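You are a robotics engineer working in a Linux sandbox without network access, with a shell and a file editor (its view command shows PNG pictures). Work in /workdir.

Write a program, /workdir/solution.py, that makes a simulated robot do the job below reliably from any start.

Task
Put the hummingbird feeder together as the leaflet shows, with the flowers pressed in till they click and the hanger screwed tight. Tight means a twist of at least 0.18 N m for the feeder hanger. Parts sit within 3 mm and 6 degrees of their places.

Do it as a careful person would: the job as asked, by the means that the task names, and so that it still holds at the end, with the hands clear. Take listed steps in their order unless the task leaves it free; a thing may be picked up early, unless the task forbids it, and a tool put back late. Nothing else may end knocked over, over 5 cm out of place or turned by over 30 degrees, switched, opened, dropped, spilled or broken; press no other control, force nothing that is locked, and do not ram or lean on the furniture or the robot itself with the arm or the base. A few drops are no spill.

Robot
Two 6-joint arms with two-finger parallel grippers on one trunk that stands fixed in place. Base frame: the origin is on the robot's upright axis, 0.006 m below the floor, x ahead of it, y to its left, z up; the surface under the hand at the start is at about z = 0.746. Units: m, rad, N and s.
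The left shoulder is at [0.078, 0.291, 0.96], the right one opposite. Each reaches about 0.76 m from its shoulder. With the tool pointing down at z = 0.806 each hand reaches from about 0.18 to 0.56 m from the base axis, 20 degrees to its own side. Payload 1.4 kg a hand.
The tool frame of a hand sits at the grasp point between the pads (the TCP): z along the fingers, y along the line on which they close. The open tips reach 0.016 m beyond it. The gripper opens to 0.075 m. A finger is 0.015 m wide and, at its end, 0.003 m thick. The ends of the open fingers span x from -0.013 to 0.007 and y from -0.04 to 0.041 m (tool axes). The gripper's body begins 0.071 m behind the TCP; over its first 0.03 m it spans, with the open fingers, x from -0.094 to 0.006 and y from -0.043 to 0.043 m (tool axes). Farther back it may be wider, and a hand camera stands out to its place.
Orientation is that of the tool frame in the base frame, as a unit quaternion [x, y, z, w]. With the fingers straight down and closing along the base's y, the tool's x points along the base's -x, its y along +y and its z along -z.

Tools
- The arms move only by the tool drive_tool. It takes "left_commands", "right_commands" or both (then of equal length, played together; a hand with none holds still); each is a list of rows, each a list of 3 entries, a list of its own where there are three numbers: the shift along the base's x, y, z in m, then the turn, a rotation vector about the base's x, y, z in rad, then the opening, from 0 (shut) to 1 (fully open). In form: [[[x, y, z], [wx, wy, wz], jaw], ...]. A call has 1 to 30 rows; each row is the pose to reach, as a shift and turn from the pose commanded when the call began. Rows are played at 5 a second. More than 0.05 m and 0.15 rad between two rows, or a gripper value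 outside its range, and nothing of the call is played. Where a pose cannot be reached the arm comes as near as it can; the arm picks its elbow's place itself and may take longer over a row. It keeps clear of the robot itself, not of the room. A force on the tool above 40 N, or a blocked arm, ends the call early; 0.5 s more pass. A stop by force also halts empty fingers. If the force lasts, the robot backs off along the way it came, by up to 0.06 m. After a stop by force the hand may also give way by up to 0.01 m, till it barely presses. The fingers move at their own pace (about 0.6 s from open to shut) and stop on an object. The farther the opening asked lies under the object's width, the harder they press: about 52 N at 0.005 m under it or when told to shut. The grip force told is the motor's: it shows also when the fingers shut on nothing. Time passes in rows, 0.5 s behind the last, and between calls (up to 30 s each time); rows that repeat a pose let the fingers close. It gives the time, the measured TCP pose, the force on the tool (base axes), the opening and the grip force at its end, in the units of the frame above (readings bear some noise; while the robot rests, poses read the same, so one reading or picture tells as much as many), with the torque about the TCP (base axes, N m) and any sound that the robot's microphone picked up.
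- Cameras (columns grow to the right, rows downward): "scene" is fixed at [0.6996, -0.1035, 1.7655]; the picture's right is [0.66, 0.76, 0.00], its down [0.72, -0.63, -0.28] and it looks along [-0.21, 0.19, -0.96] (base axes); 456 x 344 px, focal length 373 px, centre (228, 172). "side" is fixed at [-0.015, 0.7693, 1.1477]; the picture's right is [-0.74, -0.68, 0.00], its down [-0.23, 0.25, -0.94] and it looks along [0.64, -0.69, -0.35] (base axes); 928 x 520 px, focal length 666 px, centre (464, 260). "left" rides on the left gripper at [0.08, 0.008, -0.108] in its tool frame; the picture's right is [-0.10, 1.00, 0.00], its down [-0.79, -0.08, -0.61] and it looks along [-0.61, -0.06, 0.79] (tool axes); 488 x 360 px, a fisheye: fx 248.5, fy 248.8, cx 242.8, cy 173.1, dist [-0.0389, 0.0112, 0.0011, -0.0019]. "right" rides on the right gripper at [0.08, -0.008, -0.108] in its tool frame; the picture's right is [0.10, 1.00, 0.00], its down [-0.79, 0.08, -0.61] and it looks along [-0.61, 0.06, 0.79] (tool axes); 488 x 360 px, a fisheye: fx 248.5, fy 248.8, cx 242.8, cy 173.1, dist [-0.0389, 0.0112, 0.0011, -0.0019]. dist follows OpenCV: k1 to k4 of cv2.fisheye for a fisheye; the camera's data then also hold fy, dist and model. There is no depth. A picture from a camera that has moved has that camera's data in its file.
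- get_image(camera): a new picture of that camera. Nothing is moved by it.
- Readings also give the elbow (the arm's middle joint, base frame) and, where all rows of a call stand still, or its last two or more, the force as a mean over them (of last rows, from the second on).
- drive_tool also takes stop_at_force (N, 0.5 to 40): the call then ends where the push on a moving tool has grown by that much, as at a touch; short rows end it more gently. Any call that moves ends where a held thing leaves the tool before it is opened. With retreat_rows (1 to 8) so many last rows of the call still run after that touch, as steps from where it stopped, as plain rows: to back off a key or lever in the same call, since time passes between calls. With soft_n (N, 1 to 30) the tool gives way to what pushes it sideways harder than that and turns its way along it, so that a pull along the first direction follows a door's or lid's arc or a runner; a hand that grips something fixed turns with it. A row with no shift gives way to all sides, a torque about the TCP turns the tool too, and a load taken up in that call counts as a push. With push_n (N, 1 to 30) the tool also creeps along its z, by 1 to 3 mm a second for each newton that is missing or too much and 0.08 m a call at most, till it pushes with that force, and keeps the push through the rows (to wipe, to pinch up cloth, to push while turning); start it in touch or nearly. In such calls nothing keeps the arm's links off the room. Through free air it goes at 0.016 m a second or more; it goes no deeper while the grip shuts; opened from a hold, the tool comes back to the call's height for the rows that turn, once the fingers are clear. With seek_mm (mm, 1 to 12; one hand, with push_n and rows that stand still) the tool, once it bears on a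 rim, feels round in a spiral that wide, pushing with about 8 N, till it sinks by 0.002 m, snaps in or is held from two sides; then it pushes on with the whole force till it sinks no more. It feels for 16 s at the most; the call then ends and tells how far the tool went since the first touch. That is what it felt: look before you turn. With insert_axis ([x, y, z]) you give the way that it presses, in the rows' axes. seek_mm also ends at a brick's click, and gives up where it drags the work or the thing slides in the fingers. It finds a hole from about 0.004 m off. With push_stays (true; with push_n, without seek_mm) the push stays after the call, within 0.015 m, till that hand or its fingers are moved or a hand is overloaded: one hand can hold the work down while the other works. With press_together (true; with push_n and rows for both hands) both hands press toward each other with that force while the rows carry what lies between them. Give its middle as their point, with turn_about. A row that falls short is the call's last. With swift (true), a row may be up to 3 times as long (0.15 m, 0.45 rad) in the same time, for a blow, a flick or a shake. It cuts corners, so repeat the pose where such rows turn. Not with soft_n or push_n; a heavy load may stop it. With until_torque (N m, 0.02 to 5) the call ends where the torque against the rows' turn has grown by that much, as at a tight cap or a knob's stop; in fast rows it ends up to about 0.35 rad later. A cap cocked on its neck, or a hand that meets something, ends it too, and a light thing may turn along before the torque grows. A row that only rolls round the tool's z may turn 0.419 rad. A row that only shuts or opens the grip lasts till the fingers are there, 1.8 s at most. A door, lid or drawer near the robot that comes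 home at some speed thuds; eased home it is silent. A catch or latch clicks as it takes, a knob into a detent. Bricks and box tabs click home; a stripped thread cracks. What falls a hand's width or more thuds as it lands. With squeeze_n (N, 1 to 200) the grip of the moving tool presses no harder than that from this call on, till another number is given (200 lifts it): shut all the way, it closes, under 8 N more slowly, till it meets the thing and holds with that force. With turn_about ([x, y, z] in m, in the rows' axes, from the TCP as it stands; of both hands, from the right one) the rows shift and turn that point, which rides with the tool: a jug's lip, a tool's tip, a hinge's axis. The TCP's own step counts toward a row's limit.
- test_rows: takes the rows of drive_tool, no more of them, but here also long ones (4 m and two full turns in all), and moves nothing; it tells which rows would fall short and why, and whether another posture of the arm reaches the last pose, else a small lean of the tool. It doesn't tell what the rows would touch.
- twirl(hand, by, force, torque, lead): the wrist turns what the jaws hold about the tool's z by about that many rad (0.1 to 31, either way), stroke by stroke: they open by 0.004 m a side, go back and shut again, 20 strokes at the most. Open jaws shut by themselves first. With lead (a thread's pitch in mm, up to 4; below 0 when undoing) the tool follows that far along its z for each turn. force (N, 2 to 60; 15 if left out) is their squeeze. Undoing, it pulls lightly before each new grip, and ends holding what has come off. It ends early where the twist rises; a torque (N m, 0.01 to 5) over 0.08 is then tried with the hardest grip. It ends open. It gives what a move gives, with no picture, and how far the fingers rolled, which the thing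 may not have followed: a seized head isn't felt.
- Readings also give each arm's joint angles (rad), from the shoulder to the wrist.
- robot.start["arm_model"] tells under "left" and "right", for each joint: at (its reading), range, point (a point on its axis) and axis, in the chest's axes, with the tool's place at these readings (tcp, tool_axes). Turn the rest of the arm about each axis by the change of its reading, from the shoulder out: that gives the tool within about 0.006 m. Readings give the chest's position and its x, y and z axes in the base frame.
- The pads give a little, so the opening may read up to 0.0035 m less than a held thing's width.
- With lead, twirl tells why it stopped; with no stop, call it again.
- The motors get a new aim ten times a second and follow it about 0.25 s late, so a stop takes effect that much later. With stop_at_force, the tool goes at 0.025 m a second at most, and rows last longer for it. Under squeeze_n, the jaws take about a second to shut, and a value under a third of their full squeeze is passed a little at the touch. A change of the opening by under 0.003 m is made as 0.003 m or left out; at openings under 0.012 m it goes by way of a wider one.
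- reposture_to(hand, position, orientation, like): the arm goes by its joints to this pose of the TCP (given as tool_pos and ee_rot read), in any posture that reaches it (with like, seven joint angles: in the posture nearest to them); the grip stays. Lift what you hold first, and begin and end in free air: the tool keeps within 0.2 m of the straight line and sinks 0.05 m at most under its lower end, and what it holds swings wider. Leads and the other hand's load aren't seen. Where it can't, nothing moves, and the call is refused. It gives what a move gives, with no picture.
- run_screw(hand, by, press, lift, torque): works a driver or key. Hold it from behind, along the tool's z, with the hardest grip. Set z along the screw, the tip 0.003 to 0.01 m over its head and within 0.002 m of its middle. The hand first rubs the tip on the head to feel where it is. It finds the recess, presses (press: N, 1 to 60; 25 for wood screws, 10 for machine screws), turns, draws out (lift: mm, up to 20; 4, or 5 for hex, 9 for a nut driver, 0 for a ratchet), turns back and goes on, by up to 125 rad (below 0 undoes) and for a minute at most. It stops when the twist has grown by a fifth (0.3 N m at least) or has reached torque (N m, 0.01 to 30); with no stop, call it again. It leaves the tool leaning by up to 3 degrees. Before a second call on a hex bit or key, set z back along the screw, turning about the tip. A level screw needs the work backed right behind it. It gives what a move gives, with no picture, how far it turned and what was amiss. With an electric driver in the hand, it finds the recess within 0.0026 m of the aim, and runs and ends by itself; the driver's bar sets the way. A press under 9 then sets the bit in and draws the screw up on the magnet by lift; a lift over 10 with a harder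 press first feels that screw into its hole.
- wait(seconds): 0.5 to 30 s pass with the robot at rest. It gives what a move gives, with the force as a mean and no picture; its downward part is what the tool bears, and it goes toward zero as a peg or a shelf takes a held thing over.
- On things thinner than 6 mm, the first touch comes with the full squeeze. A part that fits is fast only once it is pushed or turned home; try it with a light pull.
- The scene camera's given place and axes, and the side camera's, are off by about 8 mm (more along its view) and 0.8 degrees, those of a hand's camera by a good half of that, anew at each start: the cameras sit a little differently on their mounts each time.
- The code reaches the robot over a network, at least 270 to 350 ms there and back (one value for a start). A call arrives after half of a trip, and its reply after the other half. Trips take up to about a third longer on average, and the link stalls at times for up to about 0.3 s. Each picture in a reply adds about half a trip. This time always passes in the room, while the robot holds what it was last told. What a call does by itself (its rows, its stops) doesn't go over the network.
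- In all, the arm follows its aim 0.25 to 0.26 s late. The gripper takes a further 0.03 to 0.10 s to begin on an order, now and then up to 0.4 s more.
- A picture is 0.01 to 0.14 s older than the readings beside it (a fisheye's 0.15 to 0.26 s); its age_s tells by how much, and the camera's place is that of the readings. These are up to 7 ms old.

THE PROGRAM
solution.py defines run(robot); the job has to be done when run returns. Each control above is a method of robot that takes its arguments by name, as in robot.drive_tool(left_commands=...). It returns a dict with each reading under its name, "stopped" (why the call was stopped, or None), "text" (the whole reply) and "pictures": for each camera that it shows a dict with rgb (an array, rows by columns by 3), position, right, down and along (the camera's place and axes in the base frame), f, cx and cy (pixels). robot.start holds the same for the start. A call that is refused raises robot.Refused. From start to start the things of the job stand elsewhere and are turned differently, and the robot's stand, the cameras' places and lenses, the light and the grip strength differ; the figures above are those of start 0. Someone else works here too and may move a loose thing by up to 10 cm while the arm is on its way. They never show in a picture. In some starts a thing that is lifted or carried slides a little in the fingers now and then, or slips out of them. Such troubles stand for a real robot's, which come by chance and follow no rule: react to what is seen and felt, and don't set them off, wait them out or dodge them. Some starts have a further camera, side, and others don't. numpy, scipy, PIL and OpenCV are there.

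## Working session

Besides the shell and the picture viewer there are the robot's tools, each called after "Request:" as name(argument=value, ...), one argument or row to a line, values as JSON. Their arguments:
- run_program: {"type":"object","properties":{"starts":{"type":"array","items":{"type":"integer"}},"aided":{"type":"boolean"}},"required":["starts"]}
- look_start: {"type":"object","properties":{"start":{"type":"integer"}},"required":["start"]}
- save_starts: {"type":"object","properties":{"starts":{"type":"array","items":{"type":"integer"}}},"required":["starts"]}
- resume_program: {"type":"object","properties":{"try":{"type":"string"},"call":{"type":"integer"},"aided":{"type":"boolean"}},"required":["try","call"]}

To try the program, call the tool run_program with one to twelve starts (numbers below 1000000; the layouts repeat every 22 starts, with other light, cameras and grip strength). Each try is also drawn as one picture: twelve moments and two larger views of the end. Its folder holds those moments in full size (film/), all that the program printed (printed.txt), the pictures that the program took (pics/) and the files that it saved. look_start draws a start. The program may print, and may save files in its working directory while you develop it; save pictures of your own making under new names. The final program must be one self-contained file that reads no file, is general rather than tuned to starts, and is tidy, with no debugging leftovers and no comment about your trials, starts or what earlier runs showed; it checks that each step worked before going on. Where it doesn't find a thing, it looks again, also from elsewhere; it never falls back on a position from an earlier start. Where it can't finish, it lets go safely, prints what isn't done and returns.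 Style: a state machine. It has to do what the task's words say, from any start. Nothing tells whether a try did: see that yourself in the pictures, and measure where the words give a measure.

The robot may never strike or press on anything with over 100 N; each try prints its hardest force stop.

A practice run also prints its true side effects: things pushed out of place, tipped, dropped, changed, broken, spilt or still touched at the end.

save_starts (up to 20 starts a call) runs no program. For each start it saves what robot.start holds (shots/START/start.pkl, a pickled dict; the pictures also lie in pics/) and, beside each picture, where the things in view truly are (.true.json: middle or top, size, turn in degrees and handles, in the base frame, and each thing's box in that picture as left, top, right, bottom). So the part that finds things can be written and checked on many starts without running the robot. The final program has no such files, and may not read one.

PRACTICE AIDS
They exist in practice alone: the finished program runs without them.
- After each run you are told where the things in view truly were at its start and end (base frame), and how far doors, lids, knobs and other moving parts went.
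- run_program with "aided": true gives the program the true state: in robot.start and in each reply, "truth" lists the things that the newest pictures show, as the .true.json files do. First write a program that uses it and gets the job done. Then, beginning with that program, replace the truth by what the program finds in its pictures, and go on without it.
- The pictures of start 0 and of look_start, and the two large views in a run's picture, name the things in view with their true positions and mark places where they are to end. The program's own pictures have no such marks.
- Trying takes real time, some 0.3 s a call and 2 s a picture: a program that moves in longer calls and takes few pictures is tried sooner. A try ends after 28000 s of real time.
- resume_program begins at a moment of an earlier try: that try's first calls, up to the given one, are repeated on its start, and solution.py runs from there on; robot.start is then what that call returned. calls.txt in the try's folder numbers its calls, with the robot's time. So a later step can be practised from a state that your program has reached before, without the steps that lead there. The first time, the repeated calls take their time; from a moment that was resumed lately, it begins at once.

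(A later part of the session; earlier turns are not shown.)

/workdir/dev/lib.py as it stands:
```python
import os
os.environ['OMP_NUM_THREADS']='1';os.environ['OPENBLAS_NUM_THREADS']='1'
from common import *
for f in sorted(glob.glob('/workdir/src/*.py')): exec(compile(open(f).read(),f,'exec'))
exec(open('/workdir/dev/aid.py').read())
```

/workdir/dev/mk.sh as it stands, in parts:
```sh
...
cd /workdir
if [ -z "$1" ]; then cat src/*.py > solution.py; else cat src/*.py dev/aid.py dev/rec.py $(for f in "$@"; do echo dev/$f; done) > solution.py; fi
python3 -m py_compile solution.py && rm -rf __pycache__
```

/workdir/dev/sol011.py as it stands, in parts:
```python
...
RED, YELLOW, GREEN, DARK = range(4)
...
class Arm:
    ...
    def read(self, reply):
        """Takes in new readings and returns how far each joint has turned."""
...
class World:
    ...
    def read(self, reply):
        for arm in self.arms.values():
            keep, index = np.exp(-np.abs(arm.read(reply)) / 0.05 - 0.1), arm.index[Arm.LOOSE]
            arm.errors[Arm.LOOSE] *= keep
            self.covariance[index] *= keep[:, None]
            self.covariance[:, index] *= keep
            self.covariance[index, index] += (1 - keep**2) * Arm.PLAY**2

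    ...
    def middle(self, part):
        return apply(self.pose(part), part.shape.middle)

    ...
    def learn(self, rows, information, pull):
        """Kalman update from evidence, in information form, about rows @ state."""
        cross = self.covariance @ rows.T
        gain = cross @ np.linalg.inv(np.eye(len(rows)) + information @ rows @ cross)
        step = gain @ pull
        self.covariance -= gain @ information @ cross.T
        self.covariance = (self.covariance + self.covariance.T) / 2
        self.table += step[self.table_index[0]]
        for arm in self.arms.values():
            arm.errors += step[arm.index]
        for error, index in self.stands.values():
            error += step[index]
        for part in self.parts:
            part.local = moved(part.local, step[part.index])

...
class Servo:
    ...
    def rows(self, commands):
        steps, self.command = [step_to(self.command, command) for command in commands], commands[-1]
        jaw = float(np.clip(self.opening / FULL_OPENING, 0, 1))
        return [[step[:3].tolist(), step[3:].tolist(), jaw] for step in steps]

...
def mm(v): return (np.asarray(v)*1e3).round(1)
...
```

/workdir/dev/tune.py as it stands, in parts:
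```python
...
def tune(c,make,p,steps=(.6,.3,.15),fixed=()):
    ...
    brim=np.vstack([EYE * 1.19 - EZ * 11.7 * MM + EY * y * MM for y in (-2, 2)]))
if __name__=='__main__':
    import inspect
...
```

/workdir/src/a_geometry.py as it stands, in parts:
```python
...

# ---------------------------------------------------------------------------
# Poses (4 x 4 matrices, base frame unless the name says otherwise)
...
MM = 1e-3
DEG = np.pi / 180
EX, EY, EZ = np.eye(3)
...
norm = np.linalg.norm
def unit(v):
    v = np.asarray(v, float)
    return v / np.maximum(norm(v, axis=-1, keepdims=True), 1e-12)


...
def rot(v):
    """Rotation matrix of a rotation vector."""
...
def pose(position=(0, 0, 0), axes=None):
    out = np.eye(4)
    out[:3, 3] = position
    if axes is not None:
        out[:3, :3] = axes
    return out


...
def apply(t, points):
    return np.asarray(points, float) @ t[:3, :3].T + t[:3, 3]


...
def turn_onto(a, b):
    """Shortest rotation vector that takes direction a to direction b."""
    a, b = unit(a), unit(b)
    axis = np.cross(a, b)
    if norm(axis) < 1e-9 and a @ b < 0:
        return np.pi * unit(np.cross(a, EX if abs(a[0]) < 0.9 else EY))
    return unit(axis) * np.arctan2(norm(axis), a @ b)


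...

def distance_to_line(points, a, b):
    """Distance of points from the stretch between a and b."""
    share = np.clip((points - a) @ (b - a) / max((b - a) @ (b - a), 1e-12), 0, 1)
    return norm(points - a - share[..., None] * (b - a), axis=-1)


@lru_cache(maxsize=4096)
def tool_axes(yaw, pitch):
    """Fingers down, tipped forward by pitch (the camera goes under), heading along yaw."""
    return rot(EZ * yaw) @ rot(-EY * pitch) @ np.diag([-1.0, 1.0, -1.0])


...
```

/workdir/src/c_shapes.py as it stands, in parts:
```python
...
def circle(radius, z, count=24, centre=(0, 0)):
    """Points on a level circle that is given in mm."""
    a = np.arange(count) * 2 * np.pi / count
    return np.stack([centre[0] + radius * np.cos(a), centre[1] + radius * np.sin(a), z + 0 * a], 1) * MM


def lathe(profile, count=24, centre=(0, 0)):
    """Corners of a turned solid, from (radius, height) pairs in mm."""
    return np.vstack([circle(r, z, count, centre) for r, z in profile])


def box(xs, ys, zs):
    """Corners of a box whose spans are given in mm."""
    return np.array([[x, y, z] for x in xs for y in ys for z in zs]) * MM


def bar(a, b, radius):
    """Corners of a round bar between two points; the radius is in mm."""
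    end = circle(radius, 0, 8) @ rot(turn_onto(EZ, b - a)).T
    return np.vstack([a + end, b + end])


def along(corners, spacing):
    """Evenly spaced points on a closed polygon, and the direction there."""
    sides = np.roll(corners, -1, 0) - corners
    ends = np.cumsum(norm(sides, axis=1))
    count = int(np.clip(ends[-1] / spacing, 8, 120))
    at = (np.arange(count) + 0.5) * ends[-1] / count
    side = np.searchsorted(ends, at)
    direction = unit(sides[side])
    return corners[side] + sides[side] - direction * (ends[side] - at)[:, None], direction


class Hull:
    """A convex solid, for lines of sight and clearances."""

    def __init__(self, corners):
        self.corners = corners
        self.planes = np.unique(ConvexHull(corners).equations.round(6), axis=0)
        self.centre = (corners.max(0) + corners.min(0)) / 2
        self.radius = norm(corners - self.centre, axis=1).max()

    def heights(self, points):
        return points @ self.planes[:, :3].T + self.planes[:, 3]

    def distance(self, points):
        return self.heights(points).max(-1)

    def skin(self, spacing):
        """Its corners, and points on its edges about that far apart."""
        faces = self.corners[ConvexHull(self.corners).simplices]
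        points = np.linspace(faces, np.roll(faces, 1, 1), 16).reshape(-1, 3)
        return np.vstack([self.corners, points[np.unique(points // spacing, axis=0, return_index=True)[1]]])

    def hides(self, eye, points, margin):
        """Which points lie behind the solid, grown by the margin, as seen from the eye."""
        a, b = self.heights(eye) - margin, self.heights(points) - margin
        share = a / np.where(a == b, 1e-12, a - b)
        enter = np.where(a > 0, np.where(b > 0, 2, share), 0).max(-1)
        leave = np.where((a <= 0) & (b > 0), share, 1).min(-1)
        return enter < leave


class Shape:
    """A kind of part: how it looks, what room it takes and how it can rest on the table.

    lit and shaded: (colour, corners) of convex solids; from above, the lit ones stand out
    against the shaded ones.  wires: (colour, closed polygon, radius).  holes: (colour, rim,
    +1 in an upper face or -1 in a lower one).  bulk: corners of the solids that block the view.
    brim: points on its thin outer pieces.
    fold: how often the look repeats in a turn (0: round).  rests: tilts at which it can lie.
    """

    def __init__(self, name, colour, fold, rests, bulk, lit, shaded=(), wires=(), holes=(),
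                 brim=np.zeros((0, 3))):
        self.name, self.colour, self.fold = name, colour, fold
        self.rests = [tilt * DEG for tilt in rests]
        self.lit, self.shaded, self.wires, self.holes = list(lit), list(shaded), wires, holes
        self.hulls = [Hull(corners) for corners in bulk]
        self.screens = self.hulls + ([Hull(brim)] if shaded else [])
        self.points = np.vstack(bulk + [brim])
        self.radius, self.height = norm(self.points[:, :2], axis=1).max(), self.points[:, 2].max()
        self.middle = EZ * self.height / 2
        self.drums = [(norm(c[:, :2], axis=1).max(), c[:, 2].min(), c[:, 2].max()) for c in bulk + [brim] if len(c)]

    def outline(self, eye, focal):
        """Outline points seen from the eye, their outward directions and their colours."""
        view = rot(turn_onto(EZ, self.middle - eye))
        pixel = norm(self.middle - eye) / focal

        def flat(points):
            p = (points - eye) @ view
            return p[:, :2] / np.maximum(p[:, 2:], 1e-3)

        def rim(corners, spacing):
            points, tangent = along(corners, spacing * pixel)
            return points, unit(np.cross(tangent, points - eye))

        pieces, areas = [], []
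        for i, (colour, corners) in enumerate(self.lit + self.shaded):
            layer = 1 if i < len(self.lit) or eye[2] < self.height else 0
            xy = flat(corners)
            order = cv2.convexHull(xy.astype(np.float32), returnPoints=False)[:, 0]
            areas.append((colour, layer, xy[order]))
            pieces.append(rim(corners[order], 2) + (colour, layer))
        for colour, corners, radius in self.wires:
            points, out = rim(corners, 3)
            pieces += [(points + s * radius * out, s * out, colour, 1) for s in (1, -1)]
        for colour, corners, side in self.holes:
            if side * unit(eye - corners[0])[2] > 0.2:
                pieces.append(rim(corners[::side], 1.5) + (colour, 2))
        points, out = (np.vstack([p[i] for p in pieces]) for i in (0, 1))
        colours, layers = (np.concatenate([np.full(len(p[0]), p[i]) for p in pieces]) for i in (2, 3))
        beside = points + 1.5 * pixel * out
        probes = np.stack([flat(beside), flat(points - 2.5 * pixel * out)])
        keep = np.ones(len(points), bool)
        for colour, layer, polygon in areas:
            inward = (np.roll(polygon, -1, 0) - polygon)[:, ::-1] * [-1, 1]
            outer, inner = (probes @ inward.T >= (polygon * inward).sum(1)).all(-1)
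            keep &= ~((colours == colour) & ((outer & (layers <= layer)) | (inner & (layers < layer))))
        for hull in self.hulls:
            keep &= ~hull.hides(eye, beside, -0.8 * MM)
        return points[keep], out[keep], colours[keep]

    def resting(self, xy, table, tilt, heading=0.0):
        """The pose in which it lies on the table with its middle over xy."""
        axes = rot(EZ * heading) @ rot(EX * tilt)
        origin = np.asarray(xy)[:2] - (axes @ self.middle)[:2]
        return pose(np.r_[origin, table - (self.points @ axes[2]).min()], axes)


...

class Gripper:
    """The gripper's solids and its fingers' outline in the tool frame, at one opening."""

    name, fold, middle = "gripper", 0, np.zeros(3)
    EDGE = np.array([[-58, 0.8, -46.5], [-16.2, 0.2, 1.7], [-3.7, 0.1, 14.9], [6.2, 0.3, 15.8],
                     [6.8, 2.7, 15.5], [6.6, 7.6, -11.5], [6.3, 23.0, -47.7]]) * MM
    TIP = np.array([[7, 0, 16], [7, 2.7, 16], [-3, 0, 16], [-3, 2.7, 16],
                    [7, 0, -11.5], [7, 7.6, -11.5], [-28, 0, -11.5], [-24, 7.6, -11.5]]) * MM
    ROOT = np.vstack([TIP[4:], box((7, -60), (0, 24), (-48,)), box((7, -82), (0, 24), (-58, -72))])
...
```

View /workdir/dev/b.png

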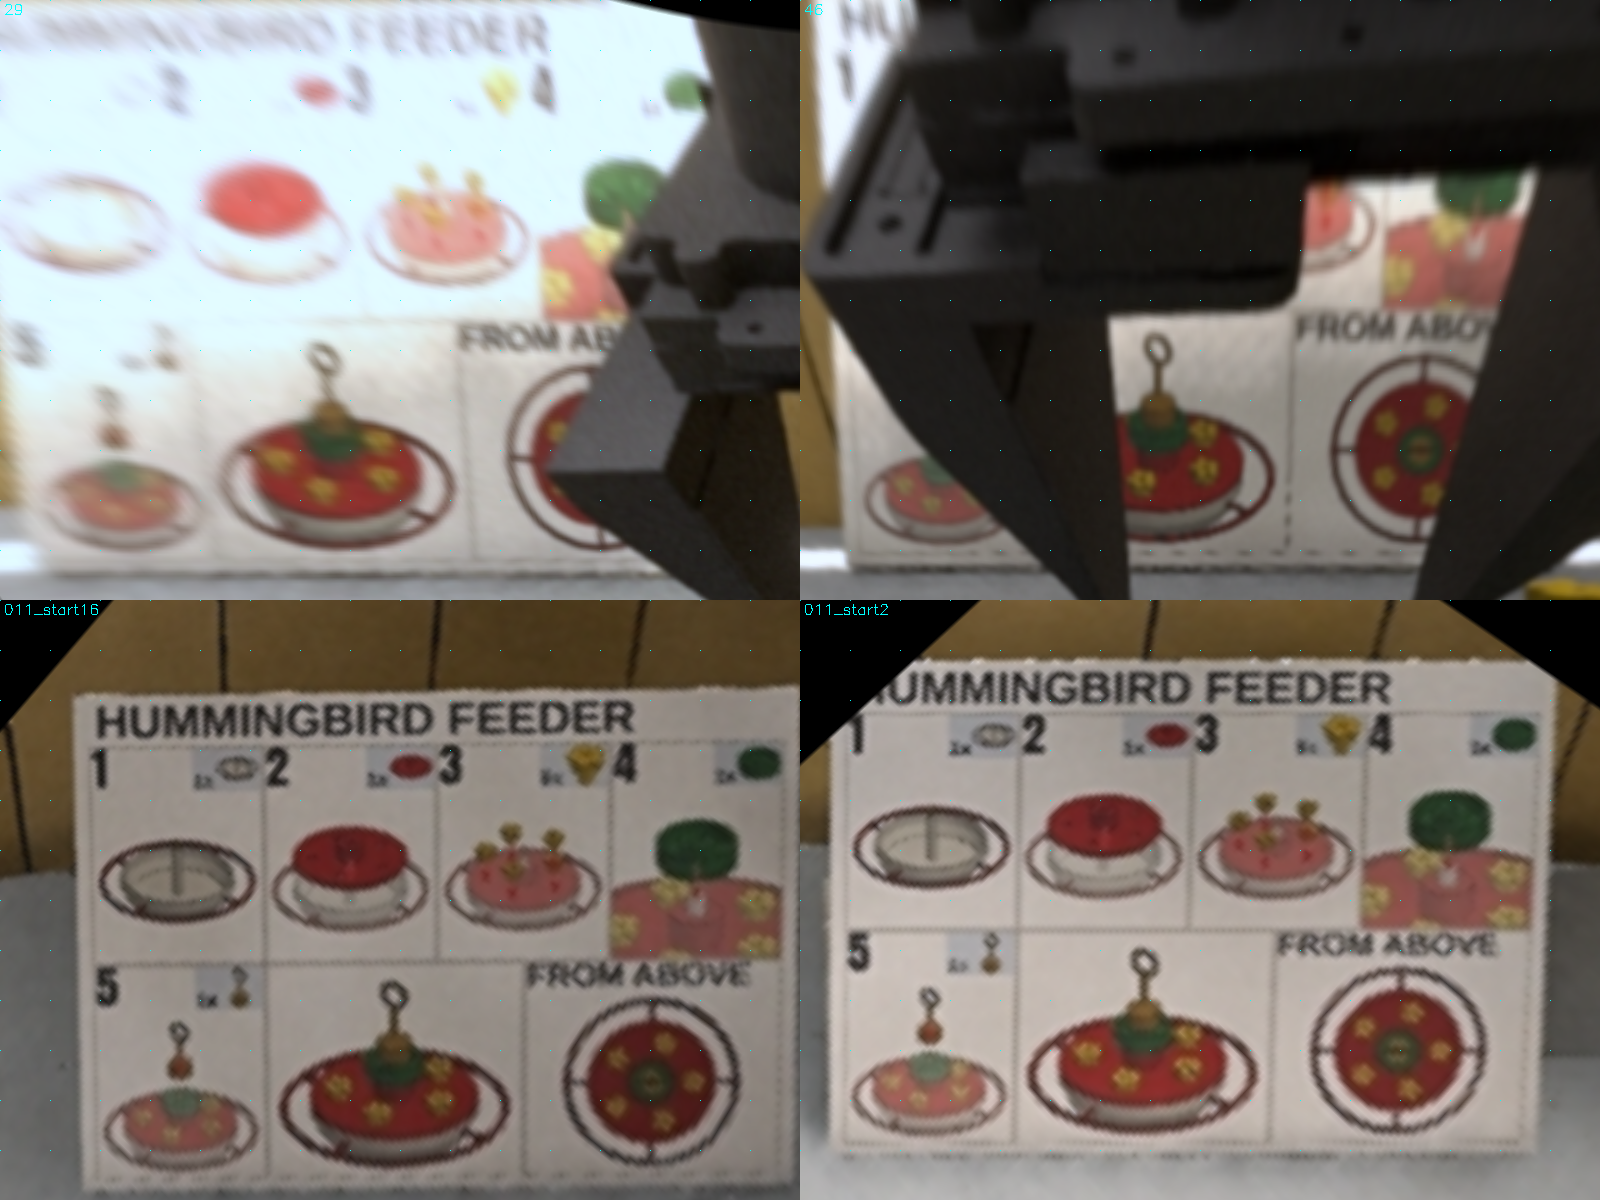

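```bash
cd /workdir && cp -r src dev/src_ctx3 && python3 - <<'E'
import re
def sub(f,a,b):
    s=open(f).read(); assert s.count(a)==1,(f,a,s.count(a)); open(f,'w').write(s.replace(a,b))
def between(f,a,b,new):
    s=open(f).read(); i=s.index(a); j=s.index(b,i); open(f,'w').write(s[:i]+new+s[j:])
open('dev/ed.py','w').write('''def sub(f,a,b):
    f='/workdir/src/'+f; s=open(f).read(); assert s.count(a)==1,(f,a,s.count(a)); open(f,'w').write(s.replace(a,b))
def between(f,a,b,new):
    f='/workdir/src/'+f; s=open(f).read(); assert s.count(a)==1,(f,a,s.count(a)); i=s.index(a); j=s.index(b,i) if b else len(s); open(f,'w').write(s[:i]+new+s[j:])
''')
f='src/c_shapes.py'
between(f,'class Shape:','class Gripper:','''class Shape:
    """A kind of thing: how it looks, what room it takes and how it can rest on the table.

    colour, area (mm2) and anchor: the patch by which it is noticed, and that patch's middle.
    fold: how often its look repeats in a turn (0: round).  rests: tilts at which it can lie.
    lit and shaded: (colour, corners) of convex solids; from far above, the lit ones stand out
    against the shaded ones.  wires: (colour, closed polygon, radius).  holes: (colour, rim,
    +1 in an upper face or -1 in a lower one).  bulk: corners of the solids that block the view.
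    brim: points on its thin outer pieces.  slack: how far (mm) all this may be off.
    """

    def __init__(self, name, colour, area, fold, rests, bulk, lit, shaded=(), wires=(), holes=(), brim=None,
                 anchor=EZ * 14 * MM, slack=0.1):
        self.name, self.colour, self.area, self.fold, self.anchor = name, colour, area * MM**2, fold, anchor
        self.rests, self.slack = [tilt * DEG for tilt in rests], slack
        self.lit, self.shaded, self.wires, self.holes = list(lit), list(shaded), wires, holes
        self.hulls = [Hull(corners) for corners in bulk]
        self.screens = self.hulls + ([Hull(brim)] if shaded else [])
        self.solids = bulk + ([] if brim is None else [brim])
        self.points = np.vstack(self.solids)
        self.radius, self.height = norm(self.points[:, :2], axis=1).max(), self.points[:, 2].max()
        self.middle = EZ * self.height / 2
        self.extent = max(self.radius, self.height / 2)

    def outline(self, eye, focal):
        """Outline points seen from the eye, their outward directions and their colours."""
        view, distance = rot(turn_onto(EZ, self.middle - eye)), norm(self.middle - eye)
        pixel = distance / focal

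        def flat(points):
            p = (points - eye) @ view
            return p[:, :2] / np.maximum(p[:, 2:], 1e-3)

        def rim(corners, spacing):
            points, tangent = along(corners, spacing * pixel)
            return points, unit(cross(tangent, points - eye))

        pieces, areas = [], []
        for i, (colour, corners) in enumerate(self.lit + self.shaded):
            layer = int(i < len(self.lit) or eye[2] < self.height or distance < 0.16)
            xy = flat(corners)
            order = cv2.convexHull(xy.astype(np.float32), returnPoints=False)[:, 0]
            areas.append((colour, layer, xy[order]))
            pieces.append(rim(corners[order], 2) + (colour, layer))
        for colour, corners, radius in self.wires:
            points, out = rim(corners, 3)
            pieces += [(points + s * radius * out, s * out, colour, 1) for s in (1, -1)]
        for colour, corners, side in self.holes:
            if side * unit(eye - corners[0])[2] > 0.3:
                pieces.append(rim(corners[::side], 1.5) + (colour, 2))
        points, out = (np.vstack([p[i] for p in pieces]) for i in (0, 1))
        colours, layers = (np.repeat([p[i] for p in pieces], [len(p[0]) for p in pieces]) for i in (2, 3))
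        beside = points + 1.5 * pixel * out
        probes = np.stack([flat(beside), flat(points - 2.5 * pixel * out)])
        keep = np.ones(len(points), bool)
        for colour, layer, polygon in areas:
            inward = sides_of(polygon)[:, ::-1] * [-1, 1]
            outer, inner = (probes @ inward.T >= (polygon * inward).sum(1)).all(-1)
            keep &= ~((colours == colour) & ((outer & (layers <= layer)) | (inner & (layers < layer))))
        for colour, corners, radius in self.wires:
            core = along(corners, radius)[0]
            gaps = norm(probes[0][:, None] - flat(core), axis=-1) * norm(core - eye, axis=1)
            keep &= (colours != colour) | (gaps.min(1) > radius)
        for hull in self.hulls:
            keep &= ~hull.hides(eye, beside, -0.8 * MM)
        return points[keep], out[keep], colours[keep]

    def resting(self, xy, level, tilt, heading=0.0):
        """The pose in which it lies on a level surface with its middle over xy."""
        axes = rot(EZ * heading) @ rot(EX * tilt)
        origin = np.asarray(xy)[:2] - (axes @ self.middle)[:2]
        return pose(np.r_[origin, level - (self.points @ axes[2]).min()], axes)


PERCH_RADIUS, PERCH_Z = 90, 21
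PORTS = circle(45, 11, 5)
EYE = circle(10.8, 0)[:, [0, 2, 1]] + EZ * 61 * MM
SHEET = pose(EZ * 5 * MM, rot(EX * 60 * DEG))        # the leaflet's face


def printed(x, y, half_width, half_height):
    """An ellipse on the leaflet, given in mm."""
    return apply(SHEET, circle(1, 0) * [half_width, half_height, 1] + np.array([x, y, 0]) * MM)


DISH = Shape(
    "dish", RED, 2500, 4, [0],
    bulk=[lathe([(57, 0), (68, 30)], 48), lathe([(5, 30), (5, 69)], 12), lathe([(2.5, 69), (2.5, 81)], 8)],
    lit=[(YELLOW, lathe([(2.4, 69), (2.4, 80), (1.5, 81)], 12))]
    + [(RED, bar(0.74 * end, end, 2.3)) for end in circle(PERCH_RADIUS, PERCH_Z, 4)],
    wires=[(RED, circle(PERCH_RADIUS, PERCH_Z), 2.6 * MM)],
    brim=lathe([(PERCH_RADIUS + 3, PERCH_Z), (PERCH_RADIUS, PERCH_Z + 3)], 48))
COVER = Shape(
    "cover", RED, 14000, 5, [0],
    bulk=[lathe([(62, 0), (68, 8), (68, 11), (55, 11), (42, 11), (28, 11)], 48), lathe([(15, 11), (15, 31)])],
    lit=[(RED, lathe([(68, 9), (68, 11)], 72)), (RED, lathe([(15, 11), (15, 31)]))],
    holes=[(RED, port + circle(4.0, 0, 16), 1) for port in PORTS] + [(RED, circle(5.3, 31, 16), 1)])
FLOWER = Shape(
    "flower", YELLOW, 500, 5, [0, 180, 73],
    bulk=[lathe([(4, 0), (4, 10.7)], 12), lathe([(8.9, 10.7), (8.9, 21)], 12)],
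    lit=[(YELLOW, lathe([(5.2, 21.7), (4.2, 22.4), (2, 22.9)], 16, c / MM)) for c in circle(7.4, 0, 5)],
    shaded=[(YELLOW, lathe([(3.2, 0), (4.2, 1.3), (4.2, 10.7)], 16)), (YELLOW, lathe([(8.9, 10.7), (8.9, 21)]))]
    + [(YELLOW, np.vstack([circle(5.2, 21.7, 16, c / MM), circle(3.6, 12.5, 8, 0.77 * c / MM)]))
       for c in circle(7.4, 0, 5)],
    holes=[(YELLOW, circle(2.2, 22, 10), 1)], brim=lathe([(12, 21), (12, 23)]))
GUARD = Shape(
    "ant guard", GREEN, 1700, 0, [0, 180, 90],
    bulk=[lathe([(24, 0), (24, 16), (12, 16)], 32)],
    lit=[(GREEN, lathe([(23.8, 0.5), (23.8, 16)], 40))],
    holes=[(GREEN, circle(5.3, 16, 16), 1), (GREEN, circle(5.3, 0, 16), -1)])
HANGER = Shape(
    "hanger", YELLOW, 1000, 2, [0, 102],
    bulk=[lathe([(14, 0), (14, 16.5)]), lathe([(2.7, 16.5), (2.7, 34), (2.7, 50)], 8)],
    lit=[(YELLOW, lathe([(13.1, 0), (13.8, 0.7), (13.8, 15.7), (13.1, 16.4)], 32)),
         (YELLOW, lathe([(7, 16.4), (2.8, 21)], 12)), (YELLOW, lathe([(2.8, 17), (2.8, 50)], 12))],
    wires=[(YELLOW, EYE, 1.9 * MM)], holes=[(YELLOW, circle(3, 0, 12), -1)],
    brim=np.vstack([EYE * 1.18 - EZ * 11 * MM + EY * y * MM for y in (-2, 2)]))
RACK = Shape(
    "rack", YELLOW, 9000, 2, [0], slack=0.7,
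    bulk=[box((-104, 104), (-22, 22), (0, 15))],
    lit=[(YELLOW, box(np.linspace(-104, 104, 7), (-22, 22), (0, 15)))],
    holes=[(YELLOW, circle(5, 15, 16, (x, 0)), 1) for x in range(-80, 81, 40)])
LEAFLET = Shape(
    "leaflet", RED, 3000, 1, [0], slack=4, anchor=printed(127, 61, 0, 0)[0],
    bulk=[np.vstack([apply(SHEET, box((-212, 212), (-4, 300), (0,))), box((-212, 212), (190,), (0,))])],
    lit=[(RED, printed(*disc)) for disc in ((127, 61, 37, 37), (-25, 54, 50, 27), (-151, 38, 33, 18),
                                            (-49, 196, 33, 19), (51, 183, 33, 18))]
    + [(GREEN, printed(153, 199, 24, 19))])


''')
between(f,'def along(corners','class Hull','''def sides_of(corners):
    return np.concatenate([corners[1:], corners[:1]]) - corners


def along(corners, spacing):
    """Evenly spaced points on a closed polygon, and the direction there."""
    sides = sides_of(corners)
    ends = np.cumsum(norm(sides, axis=1))
    count = int(min(max(ends[-1] / spacing, 8), 120))
    at = (np.arange(count) + 0.5) * ends[-1] / count
    side = np.searchsorted(ends, at)
    direction = unit(sides[side])
    return corners[side] + sides[side] - direction * (ends[side] - at)[:, None], direction


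''')
sub(f,'''        a, b = self.heights(eye) - margin, self.heights(points) - margin
''','''        to_centre, reach = self.centre - eye, self.radius + 2 * abs(margin)
        if to_centre @ to_centre - (unit(points - eye) @ to_centre).max(initial=0)**2 > reach**2:
            return np.zeros(len(points), bool)
        a, b = self.heights(eye) - margin, self.heights(points) - margin
''')
sub('src/a_geometry.py','''    return v / np.maximum(norm(v, axis=-1, keepdims=True), 1e-12)
''','''    return v / np.maximum(np.sqrt((v * v).sum(-1, keepdims=True)), 1e-12)


def cross(a, b):
    return a[..., [1, 2, 0]] * b[..., [2, 0, 1]] - a[..., [2, 0, 1]] * b[..., [1, 2, 0]]
''')
between('src/a_geometry.py','def distance_to_line','@lru_cache','')
between('src/a_geometry.py','def tool_axes','# ------','''def tool_axes(yaw, pitch, roll=0.0):
    """Fingers down, tipped forward by pitch (the camera goes under), heading along yaw."""
    return rot(EZ * yaw) @ rot(-EY * pitch) @ np.diag([-1.0, 1.0, -1.0]) @ rot(EZ * roll)


''')
import glob
for g in glob.glob('src/*.py'):
    s=open(g).read().replace('np.cross(','cross(')
    s=s.replace('cross = self.covariance @ rows.T','shared = self.covariance @ rows.T').replace('gain = cross @','gain = shared @').replace('@ rows @ cross)','@ rows @ shared)').replace('@ cross.T','@ shared.T')
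    open(g,'w').write(s)
E
cd dev; cat >> tune.py <<'E'
E
python3 - <<'E'
s=open('/workdir/dev/tune.py').read()
s=s.replace("if __name__","""def guard(r0=23.8,z0=.5,r1=23.8,z1=16.,hr=5.3,hz=16.):
    return Shape("ant guard", GREEN, 1700, 0, [0, 180, 90],bulk=[lathe([(24, 0), (24, 16), (12, 16)], 32)],
    lit=[(GREEN, lathe([(r0, z0), (r1, z1)], 40))],holes=[(GREEN, circle(hr, hz, 16), 1), (GREEN, circle(5.3, 0, 16), -1)])
def cover(r0=68.,z0=9.,r1=68.,z1=11.,ur=15.,uz=31.,pr=4.,pc=45.,pz=11.,hr=5.3):
    return Shape("cover", RED, 14000, 5, [0],bulk=[lathe([(62, 0), (67, 8), (67, 10)], 48), lathe([(15, 11), (15, uz)])],
    lit=[(RED, lathe([(r0, z0), (r1, z1)], 72)), (RED, lathe([(ur, 11), (ur, uz)]))],
    holes=[(RED, port + circle(pr, 0, 16), 1) for port in circle(pc,pz,5)] + [(RED, circle(hr, uz, 16), 1)])
def dish(sr=2.4,sz=80.,s0=69.,R=90.,Z=21.,w=2.6,b=2.3):
    return Shape("dish", RED, 2500, 4, [0],bulk=[lathe([(57, 0), (68, 30)], 48), lathe([(5, 30), (5, 69)], 12)],
    lit=[(YELLOW, lathe([(sr, s0), (sr, sz), (sr-.9, sz+1)], 12))]+ [(RED, bar(0.74 * end, end, b)) for end in circle(R, Z, 4)],
    wires=[(RED, circle(R, Z), w * MM)],brim=lathe([(PERCH_RADIUS + 3, PERCH_Z), (PERCH_RADIUS, 81)], 48))
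if __name__""")
open('/workdir/dev/tune.py','w').write(s)
E
(python3 tune.py guard .17 70; python3 tune.py dish .2 140) > tf.txt 2>&1 & (python3 tune.py cover .17 140) > th.txt 2>&1; wait; cat tf.txt th.txt
```

```text
24 0.6935192192236149
start 0.6935192192236149
0.6 0.725 {'r0': 23.8, 'z0': 0.5, 'r1': 23.8, 'z1': 16.0, 'hr': 5.9, 'hz': 15.4}
0.3 0.729 {'r0': 23.8, 'z0': 0.5, 'r1': 23.8, 'z1': 15.7, 'hr': 5.9, 'hz': 15.4}
0.15 0.733 {'r0': 23.95, 'z0': 0.35, 'r1': 23.8, 'z1': 15.7, 'hr': 5.75, 'hz': 15.4}
25 0.7568010234121662
start 0.7568010234121662
0.6 0.762 {'sr': 2.4, 'sz': 79.4, 's0': 67.8, 'R': 90.0, 'Z': 21.0, 'w': 2.6, 'b': 2.3}
0.3 0.764 {'sr': 2.7, 'sz': 79.1, 's0': 67.8, 'R': 90.0, 'Z': 21.0, 'w': 2.6, 'b': 2.3}
0.15 0.765 {'sr': 2.7, 'sz': 79.1, 's0': 67.8, 'R': 89.85, 'Z': 21.0, 'w': 2.6, 'b': 2.3}
25 0.7238408734670638
start 0.7238408734670638
0.6 0.802 {'r0': 68.0, 'z0': 9.0, 'r1': 68.0, 'z1': 11.0, 'ur': 15.0, 'uz': 31.0, 'pr': 4.6, 'pc': 45.0, 'pz': 11.0, 'hr': 5.3}
0.3 0.807 {'r0': 68.0, 'z0': 8.7, 'r1': 68.0, 'z1': 11.0, 'ur': 15.0, 'uz': 31.0, 'pr': 4.6, 'pc': 45.0, 'pz': 11.0, 'hr': 5.6}
0.15 0.821 {'r0': 67.85, 'z0': 8.4, 'r1': 68.0, 'z1': 11.0, 'ur': 15.0, 'uz': 31.3, 'pr': 4.75, 'pc': 45.0, 'pz': 11.0, 'hr': 5.75}
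```

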